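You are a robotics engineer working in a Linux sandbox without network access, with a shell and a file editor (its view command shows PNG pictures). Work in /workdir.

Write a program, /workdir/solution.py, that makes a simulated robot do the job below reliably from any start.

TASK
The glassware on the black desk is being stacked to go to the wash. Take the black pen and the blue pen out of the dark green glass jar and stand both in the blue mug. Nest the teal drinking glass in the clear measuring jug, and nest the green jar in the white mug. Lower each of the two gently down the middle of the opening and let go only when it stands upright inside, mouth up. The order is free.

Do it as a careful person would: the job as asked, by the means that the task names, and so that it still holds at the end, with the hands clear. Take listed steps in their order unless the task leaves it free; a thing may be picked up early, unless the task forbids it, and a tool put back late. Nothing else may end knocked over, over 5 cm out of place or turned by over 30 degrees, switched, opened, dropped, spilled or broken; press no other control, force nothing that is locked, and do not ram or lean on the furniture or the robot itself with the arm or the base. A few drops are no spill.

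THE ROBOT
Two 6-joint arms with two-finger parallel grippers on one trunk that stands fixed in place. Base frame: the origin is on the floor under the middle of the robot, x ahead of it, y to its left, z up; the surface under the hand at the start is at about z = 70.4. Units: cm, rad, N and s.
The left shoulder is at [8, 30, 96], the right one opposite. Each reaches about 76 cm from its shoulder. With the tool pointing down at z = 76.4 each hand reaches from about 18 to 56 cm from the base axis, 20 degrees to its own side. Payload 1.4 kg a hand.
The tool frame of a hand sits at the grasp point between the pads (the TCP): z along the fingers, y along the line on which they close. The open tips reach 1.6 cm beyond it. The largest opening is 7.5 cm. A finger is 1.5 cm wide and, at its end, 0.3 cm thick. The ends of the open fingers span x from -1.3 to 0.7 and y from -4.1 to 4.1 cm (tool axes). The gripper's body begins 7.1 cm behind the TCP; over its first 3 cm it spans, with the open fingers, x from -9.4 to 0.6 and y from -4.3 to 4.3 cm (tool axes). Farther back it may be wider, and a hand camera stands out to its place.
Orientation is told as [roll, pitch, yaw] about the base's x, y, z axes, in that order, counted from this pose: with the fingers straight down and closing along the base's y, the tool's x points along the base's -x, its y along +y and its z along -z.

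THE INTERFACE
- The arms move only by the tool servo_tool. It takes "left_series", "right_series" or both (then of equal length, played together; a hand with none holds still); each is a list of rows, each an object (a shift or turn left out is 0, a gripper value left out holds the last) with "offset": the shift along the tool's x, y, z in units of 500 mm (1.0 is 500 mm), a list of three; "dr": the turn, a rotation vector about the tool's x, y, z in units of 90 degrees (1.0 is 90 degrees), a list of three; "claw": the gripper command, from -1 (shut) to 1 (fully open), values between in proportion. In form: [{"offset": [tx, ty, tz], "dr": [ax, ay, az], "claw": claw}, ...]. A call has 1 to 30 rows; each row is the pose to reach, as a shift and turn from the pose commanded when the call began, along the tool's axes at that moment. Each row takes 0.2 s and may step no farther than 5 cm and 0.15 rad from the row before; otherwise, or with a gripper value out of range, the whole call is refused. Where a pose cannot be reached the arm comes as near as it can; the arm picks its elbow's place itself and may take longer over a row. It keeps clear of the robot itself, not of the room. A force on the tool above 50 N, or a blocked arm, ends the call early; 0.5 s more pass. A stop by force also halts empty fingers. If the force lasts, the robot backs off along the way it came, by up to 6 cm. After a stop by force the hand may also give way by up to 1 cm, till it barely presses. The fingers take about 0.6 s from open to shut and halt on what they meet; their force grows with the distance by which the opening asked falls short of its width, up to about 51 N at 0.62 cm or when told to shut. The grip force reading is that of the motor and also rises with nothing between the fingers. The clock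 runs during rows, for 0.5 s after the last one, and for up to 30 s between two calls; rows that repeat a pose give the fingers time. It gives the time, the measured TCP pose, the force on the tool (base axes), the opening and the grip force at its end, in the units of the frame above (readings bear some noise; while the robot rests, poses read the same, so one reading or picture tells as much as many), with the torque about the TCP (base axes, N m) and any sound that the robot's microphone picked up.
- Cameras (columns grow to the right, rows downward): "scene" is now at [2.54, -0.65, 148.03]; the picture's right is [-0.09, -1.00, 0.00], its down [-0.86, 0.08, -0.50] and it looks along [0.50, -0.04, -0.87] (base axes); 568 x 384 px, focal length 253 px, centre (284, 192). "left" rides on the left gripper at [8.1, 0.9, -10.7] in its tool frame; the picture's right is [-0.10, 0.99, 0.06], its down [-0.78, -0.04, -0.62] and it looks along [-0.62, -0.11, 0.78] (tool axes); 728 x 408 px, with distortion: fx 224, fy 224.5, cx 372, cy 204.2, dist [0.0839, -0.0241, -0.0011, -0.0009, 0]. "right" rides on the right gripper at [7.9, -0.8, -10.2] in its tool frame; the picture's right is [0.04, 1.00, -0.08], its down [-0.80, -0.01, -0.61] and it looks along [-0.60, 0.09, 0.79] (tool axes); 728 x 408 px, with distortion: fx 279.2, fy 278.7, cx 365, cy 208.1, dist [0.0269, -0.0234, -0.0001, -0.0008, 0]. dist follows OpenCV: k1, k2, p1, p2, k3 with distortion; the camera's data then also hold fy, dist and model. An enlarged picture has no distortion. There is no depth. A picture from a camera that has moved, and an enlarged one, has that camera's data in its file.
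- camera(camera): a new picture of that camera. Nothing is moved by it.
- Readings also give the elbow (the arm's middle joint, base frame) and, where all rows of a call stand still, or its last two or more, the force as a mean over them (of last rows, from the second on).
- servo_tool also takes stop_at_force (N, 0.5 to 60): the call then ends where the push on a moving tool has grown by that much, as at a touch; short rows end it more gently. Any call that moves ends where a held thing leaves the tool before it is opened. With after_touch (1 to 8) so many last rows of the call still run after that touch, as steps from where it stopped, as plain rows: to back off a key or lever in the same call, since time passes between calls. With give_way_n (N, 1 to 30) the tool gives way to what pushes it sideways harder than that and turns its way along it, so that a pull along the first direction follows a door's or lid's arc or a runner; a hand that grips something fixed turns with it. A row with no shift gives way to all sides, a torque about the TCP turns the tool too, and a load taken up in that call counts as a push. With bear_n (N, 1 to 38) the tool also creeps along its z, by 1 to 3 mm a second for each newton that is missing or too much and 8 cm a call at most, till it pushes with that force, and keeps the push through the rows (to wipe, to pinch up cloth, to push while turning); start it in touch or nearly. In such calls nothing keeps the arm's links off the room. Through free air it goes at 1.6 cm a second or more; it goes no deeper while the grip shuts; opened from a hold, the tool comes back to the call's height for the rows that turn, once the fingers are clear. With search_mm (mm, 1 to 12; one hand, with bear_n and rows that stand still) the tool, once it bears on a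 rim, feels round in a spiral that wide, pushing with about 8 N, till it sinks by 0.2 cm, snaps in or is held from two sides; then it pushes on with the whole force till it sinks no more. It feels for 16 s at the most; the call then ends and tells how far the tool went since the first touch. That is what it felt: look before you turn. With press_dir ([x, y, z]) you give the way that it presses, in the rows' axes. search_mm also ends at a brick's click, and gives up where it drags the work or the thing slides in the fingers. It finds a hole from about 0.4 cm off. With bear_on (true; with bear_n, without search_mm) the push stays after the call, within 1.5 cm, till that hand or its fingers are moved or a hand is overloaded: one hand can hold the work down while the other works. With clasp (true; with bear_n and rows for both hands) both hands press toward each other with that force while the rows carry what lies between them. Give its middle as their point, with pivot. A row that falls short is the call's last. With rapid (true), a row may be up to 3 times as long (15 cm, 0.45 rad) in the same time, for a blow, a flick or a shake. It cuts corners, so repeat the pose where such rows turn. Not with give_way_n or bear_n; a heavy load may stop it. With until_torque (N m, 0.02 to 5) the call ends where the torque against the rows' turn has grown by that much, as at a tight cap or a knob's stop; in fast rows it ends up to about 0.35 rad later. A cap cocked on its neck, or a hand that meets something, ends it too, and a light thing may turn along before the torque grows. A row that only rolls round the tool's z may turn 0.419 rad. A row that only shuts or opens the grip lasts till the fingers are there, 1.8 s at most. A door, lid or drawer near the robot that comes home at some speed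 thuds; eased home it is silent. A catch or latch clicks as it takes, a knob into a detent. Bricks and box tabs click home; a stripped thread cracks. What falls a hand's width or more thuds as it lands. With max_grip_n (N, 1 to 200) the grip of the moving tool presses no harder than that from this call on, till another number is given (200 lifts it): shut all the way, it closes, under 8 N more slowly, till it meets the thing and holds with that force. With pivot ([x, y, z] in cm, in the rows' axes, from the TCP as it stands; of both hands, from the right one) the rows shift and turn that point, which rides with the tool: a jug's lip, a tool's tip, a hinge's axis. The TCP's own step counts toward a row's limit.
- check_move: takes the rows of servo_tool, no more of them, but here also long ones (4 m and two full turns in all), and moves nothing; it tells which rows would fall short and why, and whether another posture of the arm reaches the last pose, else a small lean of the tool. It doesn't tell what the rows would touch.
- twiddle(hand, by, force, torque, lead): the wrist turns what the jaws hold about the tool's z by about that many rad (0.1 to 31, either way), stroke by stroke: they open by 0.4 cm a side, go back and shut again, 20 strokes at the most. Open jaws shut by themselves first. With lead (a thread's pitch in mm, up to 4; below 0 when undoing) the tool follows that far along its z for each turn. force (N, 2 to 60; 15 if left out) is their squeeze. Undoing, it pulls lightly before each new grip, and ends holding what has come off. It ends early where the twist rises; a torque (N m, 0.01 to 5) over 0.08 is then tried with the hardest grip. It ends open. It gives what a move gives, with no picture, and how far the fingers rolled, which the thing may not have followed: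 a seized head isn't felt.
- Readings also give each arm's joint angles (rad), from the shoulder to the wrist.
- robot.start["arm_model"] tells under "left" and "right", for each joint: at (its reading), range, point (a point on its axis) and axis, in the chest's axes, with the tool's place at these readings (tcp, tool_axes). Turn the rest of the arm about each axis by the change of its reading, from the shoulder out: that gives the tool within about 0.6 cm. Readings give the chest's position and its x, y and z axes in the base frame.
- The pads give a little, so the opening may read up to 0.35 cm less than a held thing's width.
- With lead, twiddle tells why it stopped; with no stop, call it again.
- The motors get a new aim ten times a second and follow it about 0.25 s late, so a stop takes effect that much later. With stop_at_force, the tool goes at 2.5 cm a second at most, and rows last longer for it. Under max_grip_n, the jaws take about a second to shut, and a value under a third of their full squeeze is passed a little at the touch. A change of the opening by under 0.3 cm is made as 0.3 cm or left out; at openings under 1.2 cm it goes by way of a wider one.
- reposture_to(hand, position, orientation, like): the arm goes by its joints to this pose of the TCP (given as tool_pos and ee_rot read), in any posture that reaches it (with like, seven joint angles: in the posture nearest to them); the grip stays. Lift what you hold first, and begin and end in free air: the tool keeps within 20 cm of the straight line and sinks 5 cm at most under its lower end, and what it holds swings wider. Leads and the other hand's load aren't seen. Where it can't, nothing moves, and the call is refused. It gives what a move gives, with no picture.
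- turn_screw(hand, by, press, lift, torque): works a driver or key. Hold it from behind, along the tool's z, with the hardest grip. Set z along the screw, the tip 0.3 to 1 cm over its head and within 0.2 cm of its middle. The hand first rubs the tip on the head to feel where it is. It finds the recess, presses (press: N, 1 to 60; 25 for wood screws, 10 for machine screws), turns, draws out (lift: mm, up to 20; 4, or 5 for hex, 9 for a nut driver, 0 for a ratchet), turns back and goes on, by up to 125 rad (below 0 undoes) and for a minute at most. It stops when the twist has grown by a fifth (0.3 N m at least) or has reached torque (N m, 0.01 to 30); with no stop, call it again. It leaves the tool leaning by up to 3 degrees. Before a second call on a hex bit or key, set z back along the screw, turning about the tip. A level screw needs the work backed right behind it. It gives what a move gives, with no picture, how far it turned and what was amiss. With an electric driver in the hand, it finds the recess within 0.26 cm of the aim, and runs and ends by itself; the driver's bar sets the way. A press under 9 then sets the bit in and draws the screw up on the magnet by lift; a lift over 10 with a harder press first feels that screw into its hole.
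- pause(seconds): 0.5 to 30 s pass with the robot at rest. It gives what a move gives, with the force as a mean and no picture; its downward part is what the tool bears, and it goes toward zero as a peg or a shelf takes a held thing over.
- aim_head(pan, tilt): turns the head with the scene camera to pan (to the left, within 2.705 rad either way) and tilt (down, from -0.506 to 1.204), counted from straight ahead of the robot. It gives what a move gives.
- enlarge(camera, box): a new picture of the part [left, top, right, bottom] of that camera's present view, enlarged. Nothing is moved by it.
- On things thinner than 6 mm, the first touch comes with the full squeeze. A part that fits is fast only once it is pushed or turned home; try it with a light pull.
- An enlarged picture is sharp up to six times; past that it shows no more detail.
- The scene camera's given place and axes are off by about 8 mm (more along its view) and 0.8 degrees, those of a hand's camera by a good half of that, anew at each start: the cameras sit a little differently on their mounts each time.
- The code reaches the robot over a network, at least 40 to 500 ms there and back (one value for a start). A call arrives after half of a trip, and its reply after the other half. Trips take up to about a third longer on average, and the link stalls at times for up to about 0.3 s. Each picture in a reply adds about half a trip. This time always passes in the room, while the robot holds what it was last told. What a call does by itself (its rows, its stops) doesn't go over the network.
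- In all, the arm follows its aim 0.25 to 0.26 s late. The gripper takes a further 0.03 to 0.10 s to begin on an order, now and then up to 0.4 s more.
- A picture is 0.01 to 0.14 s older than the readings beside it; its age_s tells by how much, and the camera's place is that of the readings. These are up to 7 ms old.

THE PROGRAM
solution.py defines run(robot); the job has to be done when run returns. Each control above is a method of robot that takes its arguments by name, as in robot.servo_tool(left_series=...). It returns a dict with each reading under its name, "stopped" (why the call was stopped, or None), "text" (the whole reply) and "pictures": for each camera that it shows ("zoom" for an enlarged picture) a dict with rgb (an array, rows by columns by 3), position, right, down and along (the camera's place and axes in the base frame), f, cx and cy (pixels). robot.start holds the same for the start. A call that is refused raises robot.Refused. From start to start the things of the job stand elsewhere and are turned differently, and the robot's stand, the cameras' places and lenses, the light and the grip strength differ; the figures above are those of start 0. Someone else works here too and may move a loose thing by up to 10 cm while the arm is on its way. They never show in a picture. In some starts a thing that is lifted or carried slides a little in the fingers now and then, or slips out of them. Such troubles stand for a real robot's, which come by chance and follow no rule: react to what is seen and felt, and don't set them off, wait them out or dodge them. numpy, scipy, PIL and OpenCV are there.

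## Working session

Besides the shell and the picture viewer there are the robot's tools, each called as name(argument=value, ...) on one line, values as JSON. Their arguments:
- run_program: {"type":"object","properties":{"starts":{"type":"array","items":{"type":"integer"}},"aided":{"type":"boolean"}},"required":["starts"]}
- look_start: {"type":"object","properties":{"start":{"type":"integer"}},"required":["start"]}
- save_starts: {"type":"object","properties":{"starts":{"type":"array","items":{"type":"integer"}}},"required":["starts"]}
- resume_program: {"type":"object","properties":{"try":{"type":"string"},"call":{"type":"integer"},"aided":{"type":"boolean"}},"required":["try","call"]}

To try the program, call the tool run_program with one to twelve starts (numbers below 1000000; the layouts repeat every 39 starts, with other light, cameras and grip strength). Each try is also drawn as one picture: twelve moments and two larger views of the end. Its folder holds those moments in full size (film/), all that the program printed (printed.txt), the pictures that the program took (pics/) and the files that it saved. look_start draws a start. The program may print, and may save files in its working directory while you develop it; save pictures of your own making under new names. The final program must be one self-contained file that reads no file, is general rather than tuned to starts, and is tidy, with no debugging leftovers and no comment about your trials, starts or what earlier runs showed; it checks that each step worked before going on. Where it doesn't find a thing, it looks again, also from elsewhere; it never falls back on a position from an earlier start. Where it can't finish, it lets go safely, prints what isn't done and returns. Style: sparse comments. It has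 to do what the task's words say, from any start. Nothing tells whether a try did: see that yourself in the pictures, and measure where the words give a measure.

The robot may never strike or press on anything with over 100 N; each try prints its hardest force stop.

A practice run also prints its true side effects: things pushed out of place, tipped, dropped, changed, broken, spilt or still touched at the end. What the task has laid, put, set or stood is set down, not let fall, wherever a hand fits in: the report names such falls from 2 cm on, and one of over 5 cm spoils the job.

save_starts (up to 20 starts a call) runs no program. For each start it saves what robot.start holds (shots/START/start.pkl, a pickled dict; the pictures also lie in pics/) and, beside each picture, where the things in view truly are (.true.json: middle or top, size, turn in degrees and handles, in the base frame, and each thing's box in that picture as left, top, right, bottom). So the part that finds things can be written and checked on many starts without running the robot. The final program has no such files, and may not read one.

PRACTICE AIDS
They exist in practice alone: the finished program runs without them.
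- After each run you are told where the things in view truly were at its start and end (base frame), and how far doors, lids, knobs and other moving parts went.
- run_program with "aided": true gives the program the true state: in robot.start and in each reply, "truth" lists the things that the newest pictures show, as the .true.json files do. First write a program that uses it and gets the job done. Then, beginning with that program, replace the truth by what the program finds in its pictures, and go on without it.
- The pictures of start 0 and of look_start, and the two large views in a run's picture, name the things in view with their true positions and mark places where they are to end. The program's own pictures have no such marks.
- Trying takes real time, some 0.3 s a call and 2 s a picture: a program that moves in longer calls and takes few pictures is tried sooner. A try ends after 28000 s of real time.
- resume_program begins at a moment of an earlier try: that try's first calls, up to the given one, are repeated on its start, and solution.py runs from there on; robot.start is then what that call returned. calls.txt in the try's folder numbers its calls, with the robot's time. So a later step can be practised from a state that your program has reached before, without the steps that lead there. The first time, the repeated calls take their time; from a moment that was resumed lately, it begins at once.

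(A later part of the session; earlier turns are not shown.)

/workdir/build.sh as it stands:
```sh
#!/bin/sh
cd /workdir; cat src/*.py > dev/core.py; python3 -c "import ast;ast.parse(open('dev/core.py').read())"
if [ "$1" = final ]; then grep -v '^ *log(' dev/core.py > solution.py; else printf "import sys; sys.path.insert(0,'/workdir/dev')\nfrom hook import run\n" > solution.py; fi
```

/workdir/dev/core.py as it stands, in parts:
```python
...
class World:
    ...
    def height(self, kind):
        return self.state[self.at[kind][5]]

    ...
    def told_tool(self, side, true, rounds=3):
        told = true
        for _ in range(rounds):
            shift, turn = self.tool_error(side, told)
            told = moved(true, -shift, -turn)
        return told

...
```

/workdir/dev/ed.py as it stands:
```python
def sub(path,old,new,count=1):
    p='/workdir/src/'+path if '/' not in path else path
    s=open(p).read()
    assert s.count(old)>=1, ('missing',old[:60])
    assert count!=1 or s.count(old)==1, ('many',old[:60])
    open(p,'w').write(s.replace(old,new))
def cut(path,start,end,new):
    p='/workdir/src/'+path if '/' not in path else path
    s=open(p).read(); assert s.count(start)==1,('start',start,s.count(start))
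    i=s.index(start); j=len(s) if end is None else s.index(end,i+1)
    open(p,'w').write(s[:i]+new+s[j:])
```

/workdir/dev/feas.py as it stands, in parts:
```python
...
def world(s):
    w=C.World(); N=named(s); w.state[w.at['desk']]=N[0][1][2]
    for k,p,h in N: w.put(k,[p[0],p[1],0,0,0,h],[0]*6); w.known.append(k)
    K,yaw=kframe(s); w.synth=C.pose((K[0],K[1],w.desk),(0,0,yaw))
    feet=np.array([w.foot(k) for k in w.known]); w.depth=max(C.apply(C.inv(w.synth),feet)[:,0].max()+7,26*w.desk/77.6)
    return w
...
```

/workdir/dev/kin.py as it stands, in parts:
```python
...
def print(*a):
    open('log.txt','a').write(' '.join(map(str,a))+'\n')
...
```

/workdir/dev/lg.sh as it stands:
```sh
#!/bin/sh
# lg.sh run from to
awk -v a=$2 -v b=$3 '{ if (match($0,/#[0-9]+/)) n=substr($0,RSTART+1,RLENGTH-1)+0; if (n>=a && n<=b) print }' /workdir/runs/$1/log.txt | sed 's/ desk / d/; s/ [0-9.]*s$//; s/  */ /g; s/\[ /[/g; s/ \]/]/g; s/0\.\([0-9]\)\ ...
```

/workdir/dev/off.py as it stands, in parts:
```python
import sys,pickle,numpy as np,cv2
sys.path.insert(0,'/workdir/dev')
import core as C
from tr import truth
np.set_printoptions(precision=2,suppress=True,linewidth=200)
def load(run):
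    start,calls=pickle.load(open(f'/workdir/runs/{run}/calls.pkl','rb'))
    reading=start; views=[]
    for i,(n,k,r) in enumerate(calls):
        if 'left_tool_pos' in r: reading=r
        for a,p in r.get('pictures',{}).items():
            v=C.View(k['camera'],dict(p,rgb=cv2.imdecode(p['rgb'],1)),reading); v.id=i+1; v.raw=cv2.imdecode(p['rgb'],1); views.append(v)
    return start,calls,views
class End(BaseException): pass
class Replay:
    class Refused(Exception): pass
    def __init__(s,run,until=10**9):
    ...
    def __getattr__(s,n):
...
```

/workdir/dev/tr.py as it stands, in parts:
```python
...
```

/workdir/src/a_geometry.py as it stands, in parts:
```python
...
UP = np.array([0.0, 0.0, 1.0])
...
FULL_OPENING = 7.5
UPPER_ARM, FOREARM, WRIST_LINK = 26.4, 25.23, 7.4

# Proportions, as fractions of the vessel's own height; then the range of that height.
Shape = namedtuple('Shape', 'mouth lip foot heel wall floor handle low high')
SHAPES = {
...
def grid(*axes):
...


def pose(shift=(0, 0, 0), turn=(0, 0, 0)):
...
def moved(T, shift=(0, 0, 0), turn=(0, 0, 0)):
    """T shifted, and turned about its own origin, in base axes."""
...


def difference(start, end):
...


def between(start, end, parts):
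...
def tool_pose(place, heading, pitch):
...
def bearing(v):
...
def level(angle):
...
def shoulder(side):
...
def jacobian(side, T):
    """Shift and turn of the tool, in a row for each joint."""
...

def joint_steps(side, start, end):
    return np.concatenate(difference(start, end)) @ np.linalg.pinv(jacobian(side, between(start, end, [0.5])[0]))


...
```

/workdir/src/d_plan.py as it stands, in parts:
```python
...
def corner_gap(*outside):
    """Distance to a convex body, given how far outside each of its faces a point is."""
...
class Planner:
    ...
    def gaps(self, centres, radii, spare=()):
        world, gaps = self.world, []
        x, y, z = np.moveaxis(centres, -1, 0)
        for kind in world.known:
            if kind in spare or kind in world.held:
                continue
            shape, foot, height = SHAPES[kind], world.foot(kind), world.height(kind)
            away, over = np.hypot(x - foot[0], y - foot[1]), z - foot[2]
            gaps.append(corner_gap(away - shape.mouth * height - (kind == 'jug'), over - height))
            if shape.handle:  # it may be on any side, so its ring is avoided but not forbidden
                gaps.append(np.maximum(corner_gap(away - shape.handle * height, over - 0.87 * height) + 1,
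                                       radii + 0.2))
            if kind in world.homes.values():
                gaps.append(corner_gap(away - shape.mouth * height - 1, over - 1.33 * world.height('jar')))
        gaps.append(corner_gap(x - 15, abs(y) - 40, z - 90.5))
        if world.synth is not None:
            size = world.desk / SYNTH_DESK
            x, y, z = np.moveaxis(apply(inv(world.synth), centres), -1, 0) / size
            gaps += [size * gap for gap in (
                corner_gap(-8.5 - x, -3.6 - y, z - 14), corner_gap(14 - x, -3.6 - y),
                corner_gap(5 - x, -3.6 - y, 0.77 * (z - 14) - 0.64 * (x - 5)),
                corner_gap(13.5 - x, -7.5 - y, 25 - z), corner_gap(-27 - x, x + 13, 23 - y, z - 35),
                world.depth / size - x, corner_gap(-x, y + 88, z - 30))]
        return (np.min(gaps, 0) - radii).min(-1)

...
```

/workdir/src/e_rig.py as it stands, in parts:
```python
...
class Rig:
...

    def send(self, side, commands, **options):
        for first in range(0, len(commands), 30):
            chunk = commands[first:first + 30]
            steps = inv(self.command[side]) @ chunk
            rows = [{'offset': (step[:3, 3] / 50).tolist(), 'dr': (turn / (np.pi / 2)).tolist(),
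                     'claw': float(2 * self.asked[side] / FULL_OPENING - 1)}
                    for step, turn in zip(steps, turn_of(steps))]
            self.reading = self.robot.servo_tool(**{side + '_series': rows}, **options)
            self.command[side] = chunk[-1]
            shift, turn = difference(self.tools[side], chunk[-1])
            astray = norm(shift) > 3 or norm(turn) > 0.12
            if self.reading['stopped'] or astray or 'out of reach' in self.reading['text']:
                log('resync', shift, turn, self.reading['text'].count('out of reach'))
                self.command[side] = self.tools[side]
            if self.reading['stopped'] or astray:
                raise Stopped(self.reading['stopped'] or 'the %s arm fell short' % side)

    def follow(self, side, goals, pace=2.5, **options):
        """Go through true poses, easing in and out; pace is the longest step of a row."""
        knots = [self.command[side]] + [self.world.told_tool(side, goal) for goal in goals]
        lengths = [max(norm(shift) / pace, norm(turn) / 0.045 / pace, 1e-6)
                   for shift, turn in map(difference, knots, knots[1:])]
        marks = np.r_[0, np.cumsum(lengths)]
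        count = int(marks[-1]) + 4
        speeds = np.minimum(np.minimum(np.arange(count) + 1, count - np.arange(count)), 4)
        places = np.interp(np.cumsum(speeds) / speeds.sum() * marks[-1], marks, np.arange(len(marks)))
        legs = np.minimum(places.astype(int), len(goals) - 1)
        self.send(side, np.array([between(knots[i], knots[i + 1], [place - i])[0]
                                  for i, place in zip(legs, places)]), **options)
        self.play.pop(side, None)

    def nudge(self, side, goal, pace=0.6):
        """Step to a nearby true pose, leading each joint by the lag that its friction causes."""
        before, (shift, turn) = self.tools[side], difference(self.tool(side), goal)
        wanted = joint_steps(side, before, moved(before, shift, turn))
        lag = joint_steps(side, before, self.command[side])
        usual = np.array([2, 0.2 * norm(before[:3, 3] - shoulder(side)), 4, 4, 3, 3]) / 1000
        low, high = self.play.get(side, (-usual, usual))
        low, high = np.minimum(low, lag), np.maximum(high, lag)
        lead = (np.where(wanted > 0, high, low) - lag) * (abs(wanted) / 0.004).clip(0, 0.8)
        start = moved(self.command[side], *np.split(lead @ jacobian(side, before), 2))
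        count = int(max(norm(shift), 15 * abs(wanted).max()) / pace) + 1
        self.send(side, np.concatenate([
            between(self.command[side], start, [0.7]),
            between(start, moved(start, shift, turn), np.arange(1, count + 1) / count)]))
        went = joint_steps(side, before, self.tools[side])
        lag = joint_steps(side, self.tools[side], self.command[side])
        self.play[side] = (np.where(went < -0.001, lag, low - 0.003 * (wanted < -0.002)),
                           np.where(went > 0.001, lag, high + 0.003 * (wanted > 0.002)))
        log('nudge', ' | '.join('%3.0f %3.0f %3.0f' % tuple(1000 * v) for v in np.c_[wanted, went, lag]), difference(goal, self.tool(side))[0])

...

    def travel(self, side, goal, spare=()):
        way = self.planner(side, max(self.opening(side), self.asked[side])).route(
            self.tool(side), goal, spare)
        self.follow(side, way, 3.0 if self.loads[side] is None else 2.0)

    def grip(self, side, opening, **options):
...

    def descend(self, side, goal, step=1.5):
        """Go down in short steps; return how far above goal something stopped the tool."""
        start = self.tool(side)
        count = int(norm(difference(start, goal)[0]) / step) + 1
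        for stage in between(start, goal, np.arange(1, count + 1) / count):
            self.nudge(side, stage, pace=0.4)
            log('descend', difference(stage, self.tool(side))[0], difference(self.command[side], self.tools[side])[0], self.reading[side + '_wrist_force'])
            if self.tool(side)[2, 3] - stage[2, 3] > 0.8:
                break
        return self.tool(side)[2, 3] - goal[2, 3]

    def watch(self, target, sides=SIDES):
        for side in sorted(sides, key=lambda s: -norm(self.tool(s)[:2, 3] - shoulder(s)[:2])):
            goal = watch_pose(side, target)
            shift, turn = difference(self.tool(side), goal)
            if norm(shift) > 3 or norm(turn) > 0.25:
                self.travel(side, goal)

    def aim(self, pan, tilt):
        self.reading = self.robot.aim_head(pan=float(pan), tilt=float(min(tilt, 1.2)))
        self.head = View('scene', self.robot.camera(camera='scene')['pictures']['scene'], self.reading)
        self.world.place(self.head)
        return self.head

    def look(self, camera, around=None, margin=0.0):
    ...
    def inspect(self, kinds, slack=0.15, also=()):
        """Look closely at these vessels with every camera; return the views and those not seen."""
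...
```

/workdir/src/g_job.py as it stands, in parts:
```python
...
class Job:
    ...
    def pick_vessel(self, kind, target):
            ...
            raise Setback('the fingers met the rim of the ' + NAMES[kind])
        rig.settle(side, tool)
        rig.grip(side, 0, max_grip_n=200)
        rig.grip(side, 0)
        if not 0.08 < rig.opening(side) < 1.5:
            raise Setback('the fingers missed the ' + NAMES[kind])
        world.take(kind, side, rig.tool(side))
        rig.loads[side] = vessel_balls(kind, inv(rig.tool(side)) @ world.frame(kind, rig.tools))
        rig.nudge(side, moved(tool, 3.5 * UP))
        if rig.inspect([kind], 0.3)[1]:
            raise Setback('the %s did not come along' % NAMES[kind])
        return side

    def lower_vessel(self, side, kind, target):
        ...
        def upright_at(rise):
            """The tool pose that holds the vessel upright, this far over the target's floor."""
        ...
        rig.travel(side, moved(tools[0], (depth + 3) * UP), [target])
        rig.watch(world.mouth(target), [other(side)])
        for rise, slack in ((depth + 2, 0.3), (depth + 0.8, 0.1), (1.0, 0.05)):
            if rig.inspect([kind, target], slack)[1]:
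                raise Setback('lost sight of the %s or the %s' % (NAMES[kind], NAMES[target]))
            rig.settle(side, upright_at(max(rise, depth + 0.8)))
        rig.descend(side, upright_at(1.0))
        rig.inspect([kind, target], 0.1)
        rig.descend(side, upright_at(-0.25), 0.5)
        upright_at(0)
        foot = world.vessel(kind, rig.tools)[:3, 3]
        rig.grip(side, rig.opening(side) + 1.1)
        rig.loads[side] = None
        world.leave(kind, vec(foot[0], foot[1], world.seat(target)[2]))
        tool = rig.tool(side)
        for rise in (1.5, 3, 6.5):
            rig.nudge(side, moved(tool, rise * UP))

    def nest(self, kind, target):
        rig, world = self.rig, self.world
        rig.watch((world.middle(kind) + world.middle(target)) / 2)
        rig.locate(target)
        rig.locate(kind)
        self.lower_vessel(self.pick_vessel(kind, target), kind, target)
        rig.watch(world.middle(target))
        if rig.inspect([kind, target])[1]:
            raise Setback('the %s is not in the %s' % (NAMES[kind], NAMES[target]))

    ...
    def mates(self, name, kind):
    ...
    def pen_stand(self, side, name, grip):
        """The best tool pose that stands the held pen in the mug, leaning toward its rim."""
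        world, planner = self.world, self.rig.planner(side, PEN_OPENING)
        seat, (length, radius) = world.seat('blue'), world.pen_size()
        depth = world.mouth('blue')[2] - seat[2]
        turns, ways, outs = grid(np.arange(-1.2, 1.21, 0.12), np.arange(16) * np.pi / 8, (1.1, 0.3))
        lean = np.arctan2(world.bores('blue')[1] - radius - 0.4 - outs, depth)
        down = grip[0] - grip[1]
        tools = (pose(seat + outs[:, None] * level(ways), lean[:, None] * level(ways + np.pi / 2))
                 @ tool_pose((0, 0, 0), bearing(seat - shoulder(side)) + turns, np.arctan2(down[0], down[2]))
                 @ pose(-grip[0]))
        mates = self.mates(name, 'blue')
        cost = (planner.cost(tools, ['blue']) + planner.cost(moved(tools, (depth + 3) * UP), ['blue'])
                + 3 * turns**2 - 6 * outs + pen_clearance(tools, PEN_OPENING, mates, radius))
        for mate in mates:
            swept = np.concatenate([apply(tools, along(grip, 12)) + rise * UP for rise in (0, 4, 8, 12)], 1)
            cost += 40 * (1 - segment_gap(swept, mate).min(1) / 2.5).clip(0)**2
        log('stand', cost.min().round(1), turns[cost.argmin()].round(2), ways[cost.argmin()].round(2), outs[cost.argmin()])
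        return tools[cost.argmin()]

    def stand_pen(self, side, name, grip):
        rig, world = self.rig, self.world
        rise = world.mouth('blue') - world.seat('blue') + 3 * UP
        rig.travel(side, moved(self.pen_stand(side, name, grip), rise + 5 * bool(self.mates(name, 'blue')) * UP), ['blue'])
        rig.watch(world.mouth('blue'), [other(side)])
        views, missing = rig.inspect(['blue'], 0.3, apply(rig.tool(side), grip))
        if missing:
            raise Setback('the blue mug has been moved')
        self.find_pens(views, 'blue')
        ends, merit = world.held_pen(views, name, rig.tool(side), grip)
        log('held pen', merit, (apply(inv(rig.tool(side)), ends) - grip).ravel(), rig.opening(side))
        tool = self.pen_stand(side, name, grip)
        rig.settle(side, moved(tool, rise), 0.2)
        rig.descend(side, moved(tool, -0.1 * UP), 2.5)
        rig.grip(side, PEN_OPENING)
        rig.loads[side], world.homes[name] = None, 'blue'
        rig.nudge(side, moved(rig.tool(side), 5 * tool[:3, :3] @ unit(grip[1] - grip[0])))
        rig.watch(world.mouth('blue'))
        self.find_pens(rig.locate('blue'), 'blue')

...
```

View /workdir/runs/011_start0/film.png

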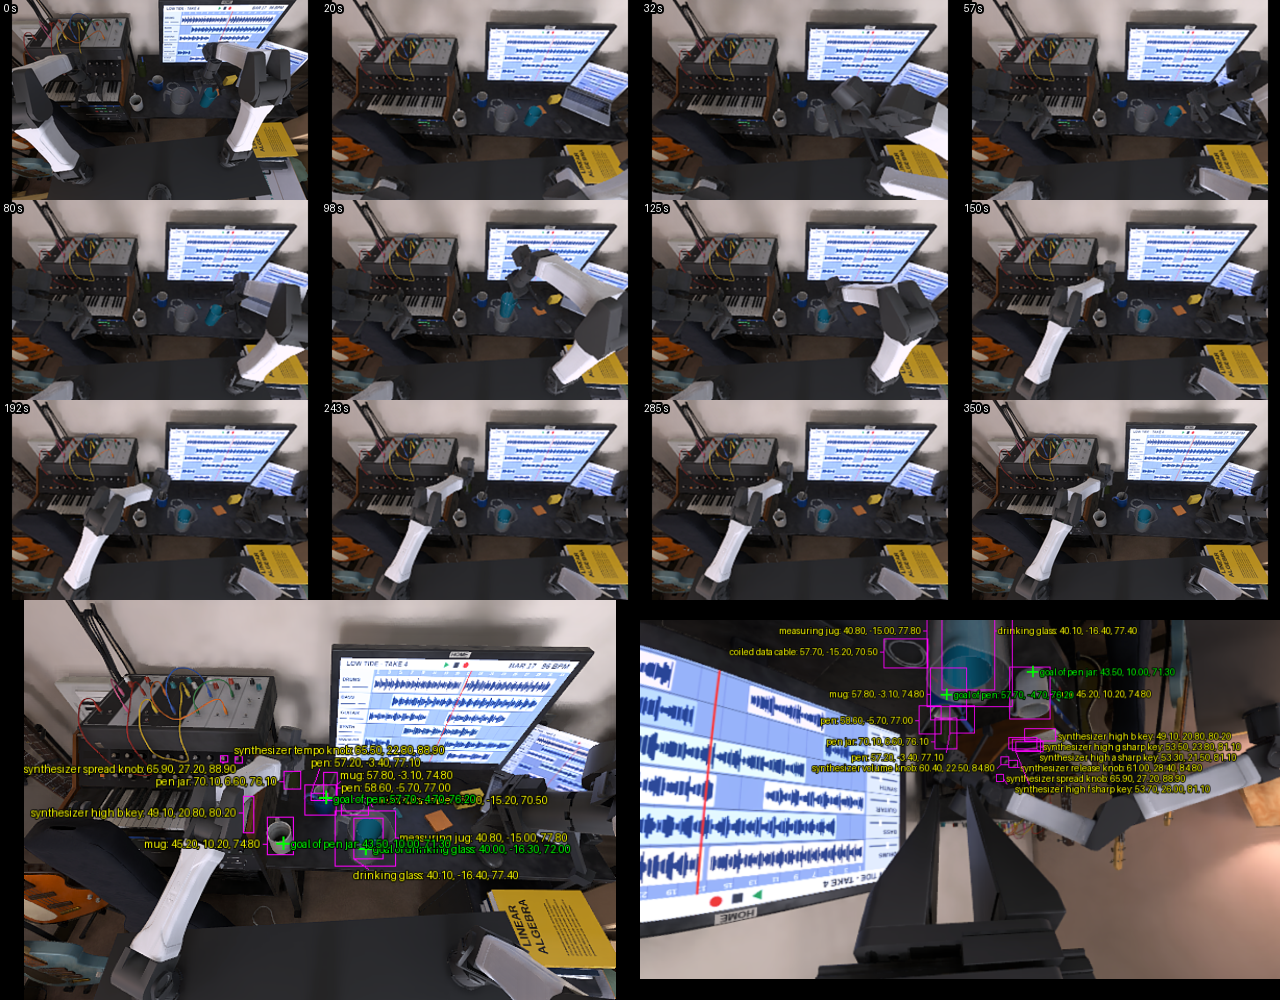

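```bash
cd /workdir && sh dev/lg.sh 011_start0 104 230 170 | grep -e nudge | sed -n '1,6p;26,60p' | cut -c1-130; cd dev; python3 - <<'E'
from off import *
start,calls=pickle.load(open('/workdir/runs/011_start0/calls.pkl','rb'))
for i in list(range(115,139))+list(range(200,208))+list(range(221,226)):
    n,k,r=calls[i]
    t=[(x['name'],x.get('middle'),x.get('size')) for x in r.get('truth',[]) if x['name'] in('pen','pen jar')]
    if i in (115,118,122,125,131,132,133,134,135,200,201,202,203,204,222,223,224,225): print(i+1,n,t)
print([x for x in calls[135][2]['truth'] if x['name']=='pen'])
E
```

```text
 . #104 nudge 4 5 2 | 23 33 14 | -26 -47 -7 | 4 9 0 | 0 -2 2 | 2 3 1 [0.26 -0.07 0.12]
 . #108 nudge -4 -3 -2 | -18 -8 -18 | 39 35 6 | -20 -21 -2 | 1 1 3 | -0 -2 3 [0.03 0.04 -0.47]
 . #109 nudge -1 -1 -2 | -10 -15 -12 | 4 12 -4 | 1 -2 2 | 0 1 2 | 2 1 4 [-0.07 0.06 0.04]
 . #110 nudge -0 1 -3 | 5 4 10 | -9 -4 -10 | 3 9 -4 | -1 -1 2 | 1 -1 6 [-0.11 0.13 -0.2]
 . #111 nudge -1 -2 -2 | 2 -1 12 | -5 -9 -7 | -6 -5 -5 | 0 1 1 | 2 1 8 [0.04 -0.11 0.27]
 . #112 nudge 1 1 -1 | 2 4 10 | 4 -8 7 | -1 6 -12 | -1 -2 2 | 1 -0 9 [0.11 -0.08 0.22]
 . #150 nudge 1 3 -0 | -5 -1 -24 | 2 -9 15 | 1 9 -5 | -7 -3 -3 | 2 0 6 [0.09 0.13 0.11]
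 . #151 nudge -2 -3 1 | -4 3 -30 | 11 -4 30 | -7 8 -21 | -3 -1 -5 | 1 3 3 [-0.06 -0.04 -0.04]
 . #152 nudge 1 1 1 | 7 -7 -17 | 47 49 29 | -56 -55 -23 | -1 -1 -5 | -1 0 1 [0.06 0. 0.78]
 . #153 nudge 0 -0 1 | 26 -1 10 | 33 56 5 | -51 -69 -5 | -1 1 -7 | -2 -2 -3 [0.07 -0.04 1.16]
 . #159 nudge 5 7 3 | 9 8 16 | -2 -5 -2 | 7 9 5 | 1 -0 2 | -1 -1 -1 [0.07 0.11 0.18]
 . #163 nudge 2 3 2 | 6 10 11 | -4 -10 4 | -5 6 -13 | -4 -6 -0 | 1 1 1 [-0.04 0.09 -0.26]
 . #164 nudge -1 -1 0 | -4 -3 -10 | 6 8 1 | -11 -18 -6 | 2 2 1 | 1 0 2 [0.06 0.01 -0.03]
 . #165 nudge -0 -1 1 | 15 5 17 | 30 26 5 | -43 -43 -6 | 0 2 -1 | 0 -0 3 [0.12 -0.11 0.85]
 . #171 nudge 3 2 4 | 19 16 23 | -9 -7 -14 | -4 -12 5 | -2 0 -5 | 6 0 11 [0.07 -0.09 0.28]
 . #175 nudge 5 5 4 | 5 9 19 | -3 -11 -7 | 3 9 -0 | -7 -6 -6 | 6 10 7 [0.03 0.04 -0.06]
 . #176 nudge -0 -1 3 | 12 26 8 | 36 14 19 | -49 -34 -12 | 0 1 -7 | -2 -0 2 [0.06 -0.03 -0.26]
 . #177 nudge -0 0 3 | 3 4 9 | 49 33 30 | -58 -41 -27 | -1 -2 -6 | -3 -3 -1 [0.06 -0. 0.27]
 . #178 nudge -1 -1 2 | 19 20 12 | 36 40 19 | -59 -60 -22 | 1 1 -7 | -1 -0 -2 [-0.08 0.02 -0.17]
 . #179 nudge 0 1 2 | 0 4 8 | -5 -5 -0 | 2 2 -10 | -1 -2 -5 | -1 -2 -2 [-0.04 0.01 -0.25]
 . #180 nudge -0 0 1 | -3 -1 -11 | -0 -11 9 | -0 4 -14 | 2 0 -4 | 1 0 1 [0.14 -0.05 0.23]
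 . #181 nudge -1 0 0 | -3 -1 -13 | 11 21 7 | -4 -14 -10 | 1 0 -3 | 1 -0 3 [-0.05 0.08 -0.32]
 . #182 nudge -1 -2 1 | -1 1 -15 | -10 -4 1 | 11 8 -7 | 1 2 -3 | 1 1 5 [-0.12 0. -0.35]
 . #183 nudge 1 1 2 | -2 3 -20 | -6 -15 10 | 3 8 -12 | -0 2 -5 | 1 -0 6 [0.05 -0.01 -0.05]
 . #186 nudge -3 -0 -1 | -75 -65 -25 | 72 48 27 | -26 -9 -26 | 7 2 2 | 11 10 8 [0.21 -0.03 0.07]
 . #187 nudge -5 -3 -4 | -88 -85 -25 | 84 85 19 | -32 -39 -15 | 13 11 4 | 15 15 9 [0.11 0.07 -0.11]
 . #188 nudge -5 -4 -4 | -74 -72 -24 | 41 38 15 | 1 -3 -7 | 10 4 9 | 14 19 3 [0.1 -0.07 0.04]
 . #189 nudge -4 -3 -5 | -77 -81 -18 | 31 41 -2 | 9 -0 5 | 14 13 10 | 11 11 4 [-0.02 0.04 -0.06]
 . #194 nudge 72 68 3 | -10 -13 -11 | 217 215 10 | -216 -213 -12 | 77 81 7 | -331 -326 -7 [-0.12 -0.16 0.28]
 . #195 nudge 4 6 1 | 6 2 12 | 9 8 11 | -22 -24 -10 | -1 -1 4 | 0 -2 -5 [0.12 0.1 0.32]
 . #196 nudge -3 -1 -3 | 4 8 9 | 1 1 10 | 2 3 -5 | -0 1 3 | 2 -1 1 [0.03 0.08 -0.23]
 . #197 nudge -0 -3 -1 | 45 42 13 | 25 24 9 | -71 -61 -18 | -0 0 2 | 1 1 1 [-0.13 -0.06 0.03]
 . #198 nudge 2 1 1 | 53 54 14 | 18 20 5 | -77 -81 -13 | -0 1 1 | 1 1 2 [-0.04 0.01 -0.06]
 . #199 nudge 0 -2 3 | 53 53 15 | 8 3 8 | -61 -55 -19 | -1 3 -5 | 0 -1 3 [0. -0.07 0.09]
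 . #200 nudge 2 1 3 | 58 60 15 | 8 4 10 | -68 -65 -21 | -5 -2 -8 | 2 -0 5 [0.03 -0.03 -0.]
 . #201 nudge 0 2 1 | 59 64 12 | -0 7 1 | -61 -73 -9 | -3 -8 -3 | 3 1 7 [-0.07 0.09 -0.26]
 . #203 nudge 9 7 4 | -156 -146 -15 | 42 31 10 | 112 102 5 | -8 -3 -9 | 3 3 6 [0.22 -0.23 0.08]
 . #215 nudge 3 3 4 | 15 17 14 | -8 -33 13 | 5 19 -8 | -4 -2 -5 | -0 -1 0 [0.18 -0.1 0.63]
 . #216 nudge 1 2 2 | -2 -4 -2 | 24 23 16 | -14 -14 -9 | -2 -2 -6 | 1 0 2 [0.08 0.1 0.16]
 . #220 nudge -1 -0 -0 | 4 1 17 | 28 40 -1 | -29 -36 2 | -3 -9 0 | -1 0 1 [-0.08 -0.01 -0.14]
 . #221 nudge -0 -0 -0 | 17 14 21 | 11 11 -4 | -28 -20 -5 | 2 -0 4 | -0 -1 1 [-0.1 0.01 0.05]
116 servo_tool [('pen', None, [0.9, 0.9, 14.0]), ('pen', None, [0.9, 0.9, 14.0]), ('pen jar', None, [6.3, 6.2, 11.2])]
119 servo_tool [('pen', None, [0.9, 0.9, 14.0]), ('pen', None, [0.9, 0.9, 14.0]), ('pen jar', None, [6.3, 6.2, 11.2])]
123 servo_tool [('pen', None, [0.9, 0.9, 14.0]), ('pen', None, [0.9, 0.9, 14.0]), ('pen jar', None, [6.3, 6.2, 11.2])]
126 enlarge [('pen', None, [0.9, 0.9, 14.0]), ('pen', None, [0.9, 0.9, 14.0]), ('pen jar', None, [6.3, 6.2, 11.2])]
132 servo_tool [('pen', None, [0.9, 0.9, 14.0]), ('pen', None, [0.9, 0.9, 14.0]), ('pen jar', None, [6.3, 6.2, 11.2])]
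133 servo_tool [('pen', None, [0.9, 0.9, 14.0]), ('pen', None, [0.9, 0.9, 14.0]), ('pen jar', None, [6.3, 6.2, 11.2])]
134 servo_tool [('pen', None, [0.9, 0.9, 14.0]), ('pen', None, [0.9, 0.9, 14.0]), ('pen jar', None, [6.3, 6.2, 11.2])]
135 servo_tool [('pen', None, [0.9, 0.9, 14.0]), ('pen', None, [0.9, 0.9, 14.0]), ('pen jar', None, [6.3, 6.2, 11.2])]
136 enlarge [('pen', None, [0.9, 0.9, 14.0]), ('pen', None, [0.9, 0.9, 14.0]), ('pen jar', None, [6.3, 6.2, 11.2])]
201 servo_tool [('pen', None, [0.9, 0.9, 14.0]), ('pen', None, [0.9, 0.9, 14.0]), ('pen jar', None, [6.3, 6.2, 11.2])]
202 servo_tool [('pen', None, [0.9, 0.9, 14.0]), ('pen', None, [0.9, 0.9, 14.0]), ('pen jar', None, [6.3, 6.2, 11.2])]
203 servo_tool [('pen', None, [0.9, 0.9, 14.0]), ('pen', None, [0.9, 0.9, 14.0]), ('pen jar', None, [6.3, 6.2, 11.2])]
204 servo_tool [('pen', None, [0.9, 0.9, 14.0]), ('pen', None, [0.9, 0.9, 14.0]), ('pen jar', None, [6.3, 6.2, 11.2])]
205 enlarge [('pen', None, [0.9, 0.9, 14.0]), ('pen', None, [0.9, 0.9, 14.0]), ('pen jar', None, [6.3, 6.2, 11.2])]
223 servo_tool [('pen', None, [0.9, 0.9, 14.0]), ('pen', None, [0.9, 0.9, 14.0]), ('pen jar', None, [6.3, 6.2, 11.2])]
224 servo_tool [('pen', None, [0.9, 0.9, 14.0]), ('pen', None, [0.9, 0.9, 14.0]), ('pen jar', None, [6.3, 6.2, 11.2])]
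225 servo_tool [('pen', None, [0.9, 0.9, 14.0]), ('pen', None, [0.9, 0.9, 14.0]), ('pen jar', None, [6.3, 6.2, 11.2])]
226 servo_tool [('pen', None, [0.9, 0.9, 14.0]), ('pen', None, [0.9, 0.9, 14.0]), ('pen jar', None, [6.3, 6.2, 11.2])]
[{'name': 'pen', 'centre': [58.6, -5.6, 77.0], 'size': [0.9, 0.9, 14.0], 'yaw': -156.0, 'tilt': 35, 'foot_top_z': [70.9, 83.1]}, {'name': 'pen', 'centre': [71.9, 4.3, 78.2], 'size': [0.9, 0.9, 14.0], 'yaw': 84.0, 'tilt': 0, 'foot_top_z': [71.2, 85.1]}]
```

```bash
cd /workdir/dev; python3 - <<'E'
from off import *
start,calls=pickle.load(open('/workdir/runs/011_start0/calls.pkl','rb'))
for i in (115,117,122,125,130,131,132,133,134,199,200,201,202,203,222,223,224,225):
    n,k,r=calls[i]
    t=[(x['name'],x['centre'],x.get('tilt'),x.get('foot_top_z')) for x in r.get('truth',[]) if x['name']==('pen' if i<210 else 'pen jar')]
    print(i+1,r.get('clock'),t)
E
```

```text
116 165.7 [('pen', [70.6, 7.0, 78.2], 0, [71.2, 85.1]), ('pen', [71.9, 4.3, 78.2], 0, [71.2, 85.1])]
118 169.5 [('pen', [70.5, 7.2, 78.2], 0, [71.2, 85.1]), ('pen', [71.9, 4.3, 78.2], 0, [71.2, 85.1])]
123 182.2 [('pen', [59.0, -6.5, 89.5], 11, [82.5, 96.5]), ('pen', [71.9, 4.3, 78.2], 0, [71.2, 85.1])]
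126 None [('pen', [59.0, -6.5, 89.5], 11, [82.5, 96.5]), ('pen', [71.9, 4.3, 78.2], 0, [71.2, 85.1])]
131 194.1 [('pen', [59.3, -6.3, 80.2], 11, [73.3, 87.2]), ('pen', [71.9, 4.3, 78.2], 0, [71.2, 85.1])]
132 196.3 [('pen', [59.3, -6.3, 78.0], 12, [71.0, 84.9]), ('pen', [71.9, 4.3, 78.2], 0, [71.2, 85.1])]
133 198.1 [('pen', [58.6, -5.6, 77.0], 35, [70.9, 83.1]), ('pen', [71.9, 4.3, 78.2], 0, [71.2, 85.1])]
134 200.9 [('pen', [58.6, -5.6, 77.0], 35, [70.9, 83.1]), ('pen', [71.9, 4.3, 78.2], 0, [71.2, 85.1])]
135 206.2 [('pen', [58.6, -5.6, 77.0], 35, [70.9, 83.1]), ('pen', [71.9, 4.3, 78.2], 0, [71.2, 85.1])]
200 310.9 [('pen', [58.6, -5.6, 77.0], 35, [70.9, 83.1]), ('pen', [57.2, -2.7, 80.4], 11, [73.4, 87.4])]
201 313.1 [('pen', [58.6, -5.6, 77.0], 35, [70.9, 83.1]), ('pen', [57.1, -2.6, 78.0], 11, [71.1, 85.0])]
202 314.9 [('pen', [58.6, -5.7, 77.0], 35, [70.9, 83.1]), ('pen', [57.2, -3.4, 77.1], 34, [70.9, 83.2])]
203 317.7 [('pen', [58.6, -5.7, 77.0], 35, [70.9, 83.1]), ('pen', [57.2, -3.4, 77.1], 34, [70.9, 83.2])]
204 322.4 [('pen', [58.6, -5.7, 77.0], 35, [70.9, 83.1]), ('pen', [57.2, -3.4, 77.1], 34, [70.9, 83.2])]
223 344.2 [('pen jar', [71.0, 5.8, 75.9], 0, [70.4, 81.5])]
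224 346.0 [('pen jar', [71.3, 6.0, 76.0], 1, [70.3, 81.7])]
225 347.6 [('pen jar', [71.3, 6.0, 76.0], 1, [70.3, 81.7])]
226 349.8 [('pen jar', [70.1, 6.6, 76.1], 4, [70.3, 82.0])]
```

```bash
cd /workdir/dev && tail -1 ../runs/011_start0/log.txt | tail -c 30 && python3 - <<'E'
from ed import *
sub('a_geometry.py',"""UPPER_ARM, FOREARM, WRIST_LINK = 26.4, 25.23, 7.4
""","""UPPER_ARM, FOREARM, WRIST_LINK = 26.4, 25.23, 7.4
JOINT_PLAY = np.array([0.4, 2.6, 1.4, 1.2, 0.7, 0.7]) / 1e4  # from friction, per cm of reach
JOINT_SAG = np.array([0, 2.2, 2.2, 5, 5, 5]) / 1e4  # under a vessel, per cm of lever
""")
sub('e_rig.py',"astray = norm(shift) > 3 or norm(turn) > 0.12","astray = norm(shift) > 5.5 or norm(turn) > 0.17")
sub('e_rig.py',"""        knots = [self.command[side]] + [self.world.told_tool(side, goal) for goal in goals]
""","""        told = [self.world.told_tool(side, goal) for goal in goals]
        knots = [self.command[side]] + [turned(side, tool, self.sag(side, tool)) for tool in told]
""")
sub('a_geometry.py',"def joint_steps(side, start, end):","""def turned(side, T, steps):
    return moved(T, *np.split(steps @ jacobian(side, T), 2))


def joint_steps(side, start, end):""")
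sub('a_geometry.py',"""    return np.concatenate(difference(start, end)) @ np.linalg.pinv(jacobian(side, between(start, end, [0.5])[0]))""",
"""    middle = between(start, end, [0.5])[0]
    return np.concatenate(difference(start, end)) @ np.linalg.pinv(jacobian(side, middle))""")
sub('e_rig.py',"    def send(self, side, commands, **options):",'''    def sag(self, side, tool):
        laden = any(holder == side for holder, _ in self.world.held.values())
        return laden * JOINT_SAG * jacobian(side, tool)[:, 2]

    def send(self, side, commands, **options):''')
cut('e_rig.py',"        lag = joint_steps(side, before, self.command[side])","    def travel(",'''        sag, usual = self.sag(side, before), JOINT_PLAY * norm(before[:3, 3] - shoulder(side))
        lag = joint_steps(side, before, self.command[side]) - sag
        low, high = self.play.get(side, (-usual, usual))
        low, high = np.minimum(low, lag), np.maximum(high, lag)
        lead = (np.where(wanted > 0, high, low) - lag) * np.interp(abs(wanted), (0, 0.003, 0.02), (0, 0.75, 1))
        start = turned(side, self.command[side], lead)
        count = int(max(norm(shift), 15 * abs(wanted).max()) / pace) + 1
        self.send(side, np.concatenate([
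            between(self.command[side], start, [0.45, 0.8]),
            between(start, moved(start, shift, turn), np.arange(1, count + 1) / count)]))
        went = joint_steps(side, before, self.tools[side])
        lag = (joint_steps(side, self.tools[side], self.command[side]) - sag).clip(-0.03, 0.03)
        self.play[side] = (np.where(went < -0.001, (lag + low) / 2, low - 0.003 * (wanted < -0.002)),
                           np.where(went > 0.001, (lag + high) / 2, high + 0.003 * (wanted > 0.002)))
        log('nudge', ' | '.join('%3.0f %3.0f %3.0f' % tuple(1000 * v) for v in np.c_[wanted, went, lag]), difference(goal, self.tool(side))[0])

    def settle(self, side, goal, within=0.1):
        for _ in range(5):
            shift, turn = difference(self.tool(side), goal)
            if norm(shift * (1, 1, 0.4)) < within and norm(turn) < 0.08 * within:
                break
            self.nudge(side, goal)

''')
cut('e_rig.py',"    def descend(","    def watch(",'''    def descend(self, side, goal, step=1.5):
        """Go down in short steps; return how far above goal something stopped the tool."""
        start = self.tool(side)
        count = int(norm(difference(start, goal)[0]) / step) + 1
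        for stage in between(start, goal, np.arange(1, count + 1) / count):
            unpressed = self.command[side]
            for _ in range(2):
                self.nudge(side, stage, pace=0.4)
                log('descend', difference(stage, self.tool(side))[0], difference(self.command[side], self.tools[side])[0], self.reading[side + '_wrist_force'])
                if self.tool(side)[2, 3] - stage[2, 3] < 0.45:
                    break
            else:
                gap = self.tool(side)[2, 3] - goal[2, 3]
                self.send(side, between(self.command[side], unpressed, [0.25, 0.5, 0.75]))
                self.play.pop(side)
                return gap
        return 0.0

    def rise(self, side, height):
        tool = self.tool(side)
        for part in (0.25, 1):
            self.nudge(side, moved(tool, part * height * UP))

''')
sub('d_plan.py',"gaps.append(corner_gap(away - shape.mouth * height - 1, over - 1.33 * world.height('jar')))",
 "gaps.append(corner_gap(away - 1.45 * shape.mouth * height, over - 1.33 * world.height('jar')))")
sub('g_job.py',"""        rig.nudge(side, moved(tool, 3.5 * UP))
        if rig.inspect([kind], 0.3)[1]:""","""        rig.rise(side, 3.5)
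        if rig.inspect([kind], 0.3)[1]:""")
sub('g_job.py',"rig.descend(side, upright_at(-0.25), 0.5)","rig.descend(side, upright_at(-0.7), 0.5)")
cut('g_job.py',"        tool = rig.tool(side)\n        for rise in (1.5, 3, 6.5):","    def nest(","        rig.rise(side, 6.5)\n\n")
cut('g_job.py',"        turns, ways, outs = grid(","        mates = self.mates(name, 'blue')","""        turns, ways, outs = grid(np.arange(-1.2, 1.21, 0.12), np.arange(16) * np.pi / 8, (1.6,))
        down = grip[0] - grip[1]
        tools = tool_pose(seat + outs[:, None] * level(ways), bearing(seat - shoulder(side)) + turns,
                          np.arctan2(down[0], down[2])) @ pose(-grip[0])
""")
sub('g_job.py',"rig.descend(side, moved(tool, -0.1 * UP), 2.5)","rig.descend(side, moved(tool, 0.8 * UP), 2.5)\n        rig.descend(side, moved(tool, -0.2 * UP), 0.6)")
E
cd /workdir && sh build.sh
```

```text
6.06  70.31  14.98] real 497s
```

run_program(starts=[0,2], aided=true)

```text
start 0: the program ran to its end; ended at 417 s after 262 calls; force stops 0; side effects: none; picture: runs/012_start0/film.png
truly, at the start (base frame, cm): pen middle [70.6, 7.0, 78.2], turned -122.0 degrees; mug middle [57.8, -3.1, 74.8], turned 86.0 degrees; pen middle [71.9, 4.3, 78.2], turned 84.0 degrees; drinking glass middle [41.3, -34.5, 77.0], turned 40.0 degrees; measuring jug middle [40.8, -15.0, 77.8], turned 60.0 degrees; pen jar middle [71.0, 5.8, 75.9], turned 83.0 degrees; mug middle [45.2, 10.2, 74.8], turned 10.0 degrees; synthesizer high e key middle [50.0, 29.8, 80.2], turned to -0.0 degrees (shut 0.0, open 4.0); synthesizer high f key middle [49.8, 27.6, 80.2], turned to -0.0 degrees (shut 0.0, open 4.0); synthesizer high d key middle [50.2, 32.1, 80.2], turned to -0.0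 degrees (shut 0.0, open 4.0); synthesizer high g key middle [49.5, 25.3, 80.2], turned to -0.0 degrees (shut 0.0, open 4.0); synthesizer high c key middle [50.4, 34.3, 80.2], turned to -0.0 degrees (shut 0.0, open 4.0); synthesizer high a key middle [49.3, 23.1, 80.2], turned to -0.0 degrees (shut 0.0, open 4.0); synthesizer mid b key middle [50.7, 36.6, 80.2], turned to -0.0 degrees (shut 0.0, open 4.0); synthesizer high b key middle [49.1, 20.8, 80.2], turned to -0.0 degrees (shut 0.0, open 4.0); synthesizer high d sharp key middle [54.2, 30.5, 81.1], turned to -0.0 degrees (shut 0.0, open 4.0)
truly, at the end (base frame, cm): pen middle [58.9, -5.3, 77.0], turned -164.0 degrees; mug middle [57.9, -3.1, 74.8], turned 86.0 degrees; pen middle [55.3, -4.2, 77.9], turned 65.0 degrees; drinking glass middle [40.0, -16.3, 77.4], turned 70.0 degrees; measuring jug middle [40.8, -15.0, 77.8], turned 60.0 degrees; pen jar middle [44.0, 9.6, 76.6], turned 73.0 degrees; mug middle [45.7, 9.7, 74.8], turned 1.0 degrees; synthesizer high e key middle [50.0, 29.8, 80.2], turned to -0.0 degrees (shut 0.0, open 4.0); synthesizer high f key middle [49.8, 27.6, 80.2], turned to -0.0 degrees (shut 0.0, open 4.0); synthesizer high d key middle [50.2, 32.1, 80.2], turned to -0.0 degrees (shut 0.0, open 4.0); synthesizer high g key middle [49.5, 25.3, 80.2], turned to -0.0 degrees (shut 0.0, open 4.0); synthesizer high c key middle [50.4, 34.3, 80.2], turned to -0.0 degrees (shut 0.0, open 4.0); synthesizer high a key middle [49.3, 23.1, 80.2], turned to -0.0 degrees (shut 0.0, open 4.0); synthesizer mid b key middle [50.7, 36.6, 80.2], turned to -0.0 degrees (shut 0.0, open 4.0); synthesizer high b key middle [49.1, 20.8, 80.2], turned to -0.0 degrees (shut 0.0, open 4.0); synthesizer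 mid a key middle [50.9, 38.8, 80.2], turned to -0.0 degrees (shut 0.0, open 4.0)
truly, parts that move: synthesizer high e key turns from 0 (shut) to 4 (open) degrees: -0 at the start, -0 to -0 on the way, -0 at the end; synthesizer high f key turns from 0 (shut) to 4 (open) degrees: -0 at the start, -0 to -0 on the way, -0 at the end; synthesizer high d key turns from 0 (shut) to 4 (open) degrees: -0 at the start, -0 to -0 on the way, -0 at the end; synthesizer high g key turns from 0 (shut) to 4 (open) degrees: -0 at the start, -0 to -0 on the way, -0 at the end; synthesizer high c key turns from 0 (shut) to 4 (open) degrees: -0 at the start, -0 to -0 on the way, -0 at the end; synthesizer high a key turns from 0 (shut) to 4 (open) degrees: -0 at the start, -0 to -0 on the way, -0 at the end; synthesizer mid b key turns from 0 (shut) to 4 (open) degrees: -0 at the start, -0 to -0 on the way, -0 at the end; synthesizer high b key turns from 0 (shut) to 4 (open) degrees: -0 at the start, -0 to -0 on the way, -0 at the end
>> #107 the black pen has moved
>> #116 the black pen has moved

start 2: the program ran to its end; ended at 325 s after 216 calls; force stops 0; side effects: pen jar is still touched; picture: runs/012_start2/film.png
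truly, at the start (base frame, cm): pen middle [61.3, 8.7, 75.9], turned -124.0 degrees; mug middle [47.8, 14.5, 72.5], turned 7.0 degrees; pen middle [58.9, 8.8, 75.9], turned 32.0 degrees; drinking glass middle [41.2, -25.2, 74.3], turned -153.0 degrees; measuring jug middle [40.7, -5.8, 75.0], turned 91.0 degrees; pen jar middle [59.3, 8.6, 73.7], turned -113.0 degrees; mug middle [35.2, 18.0, 72.5], turned 84.0 degrees; synthesizer high b key middle [43.5, 31.2, 77.7], turned to -0.0 degrees (shut 0.0, open 4.0); synthesizer high a key middle [43.4, 33.4, 77.7], turned to -0.0 degrees (shut 0.0, open 4.0); synthesizer high a sharp key middle [47.4, 32.4, 78.6], turned to -0.0 degrees (shut 0.0, open 4.0); synthesizer high g key middle [43.4, 35.6, 77.7], turned to -0.0 degrees (shut 0.0, open 4.0); synthesizer high g sharp key middle [47.4, 34.6, 78.6], turned to -0.0 degrees (shut 0.0, open 4.0); synthesizer high f key middle [43.4, 37.8, 77.7], turned to -0.0 degrees (shut 0.0, open 4.0); synthesizer high f sharp key middle [47.4, 36.8, 78.6], turned to -0.0 degrees (shut 0.0, open 4.0); synthesizer power switch middle [58.1, 31.6, 85.9], turned to -0.0 degrees (shut 0.0, open 50.0); synthesizer volume knob middle [54.2, 34.2, 82.2], turned to 0.0 degrees (shut 0.0, open 270.0)
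truly, at the end (base frame, cm): pen middle [47.6, 14.3, 74.8], turned 179.0 degrees; mug middle [47.8, 14.5, 72.5], turned 7.0 degrees; pen middle [45.0, 14.8, 74.7], turned 53.0 degrees; drinking glass middle [41.1, -7.3, 74.6], turned -131.0 degrees; measuring jug middle [40.7, -5.8, 75.0], turned 91.0 degrees; pen jar middle [63.6, 13.2, 74.2], turned -94.0 degrees; mug middle [35.2, 18.0, 72.5], turned 84.0 degrees; synthesizer power switch middle [58.1, 31.6, 85.9], turned to -0.0 degrees (shut 0.0, open 50.0); coiled data cable middle [55.9, -2.6, 68.3]; synthesizer volume knob middle [54.2, 34.2, 82.2], turned to 0.0 degrees (shut 0.0, open 270.0); synthesizer high a sharp key middle [47.4, 32.4, 78.6], turned to -0.0 degrees (shut 0.0, open 4.0); synthesizer high b key middle [43.5, 31.2, 77.7], turned to -0.0 degrees (shut 0.0, open 4.0); synthesizer high g sharp key middle [47.4, 34.6, 78.6], turned to -0.0 degrees (shut 0.0, open 4.0); synthesizer high a key middle [43.4, 33.4, 77.7], turned to -0.0 degrees (shut 0.0, open 4.0); synthesizer high f sharp key middle [47.4, 36.8, 78.6], turned to -0.0 degrees (shut 0.0, open 4.0); synthesizer spread knob middle [59.0, 39.4, 86.2], turned to 270.0 degrees (shut 0.0, open 270.0)
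truly, parts that move: synthesizer high b key turns from 0 (shut) to 4 (open) degrees: -0 at the start, -0 to -0 on the way, -0 at the end; synthesizer high a key turns from 0 (shut) to 4 (open) degrees: -0 at the start, -0 to -0 on the way, -0 at the end; synthesizer high a sharp key turns from 0 (shut) to 4 (open) degrees: -0 at the start, -0 to -0 on the way, -0 at the end; synthesizer high g key turns from 0 (shut) to 4 (open) degrees: -0 at the start, -0 to -0 on the way, -0 at the end; synthesizer high g sharp key turns from 0 (shut) to 4 (open) degrees: -0 at the start, -0 to -0 on the way, -0 at the end; synthesizer high f key turns from 0 (shut) to 4 (open) degrees: -0 at the start, -0 to -0 on the way, -0 at the end; synthesizer high f sharp key turns from 0 (shut) to 4 (open) degrees: -0 at the start, -0 to -0 on the way, -0 at the end; synthesizer power switch turns from 0 (shut) to 50 (open) degrees: -0 at the start, -0 to -0 on the way, -0 at the end
    ~~~~~~~~~~~~~~~~^^^^^^^^^^^^^^
  File "/workdir/dev/core.py", line 1225, in pick_vessel
    raise Setback('the %s did not come along' % NAMES[kind])
core.Setback: the green jar did not come along

>> #180 the green jar has been moved
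>> #216 the green jar did not come along
```

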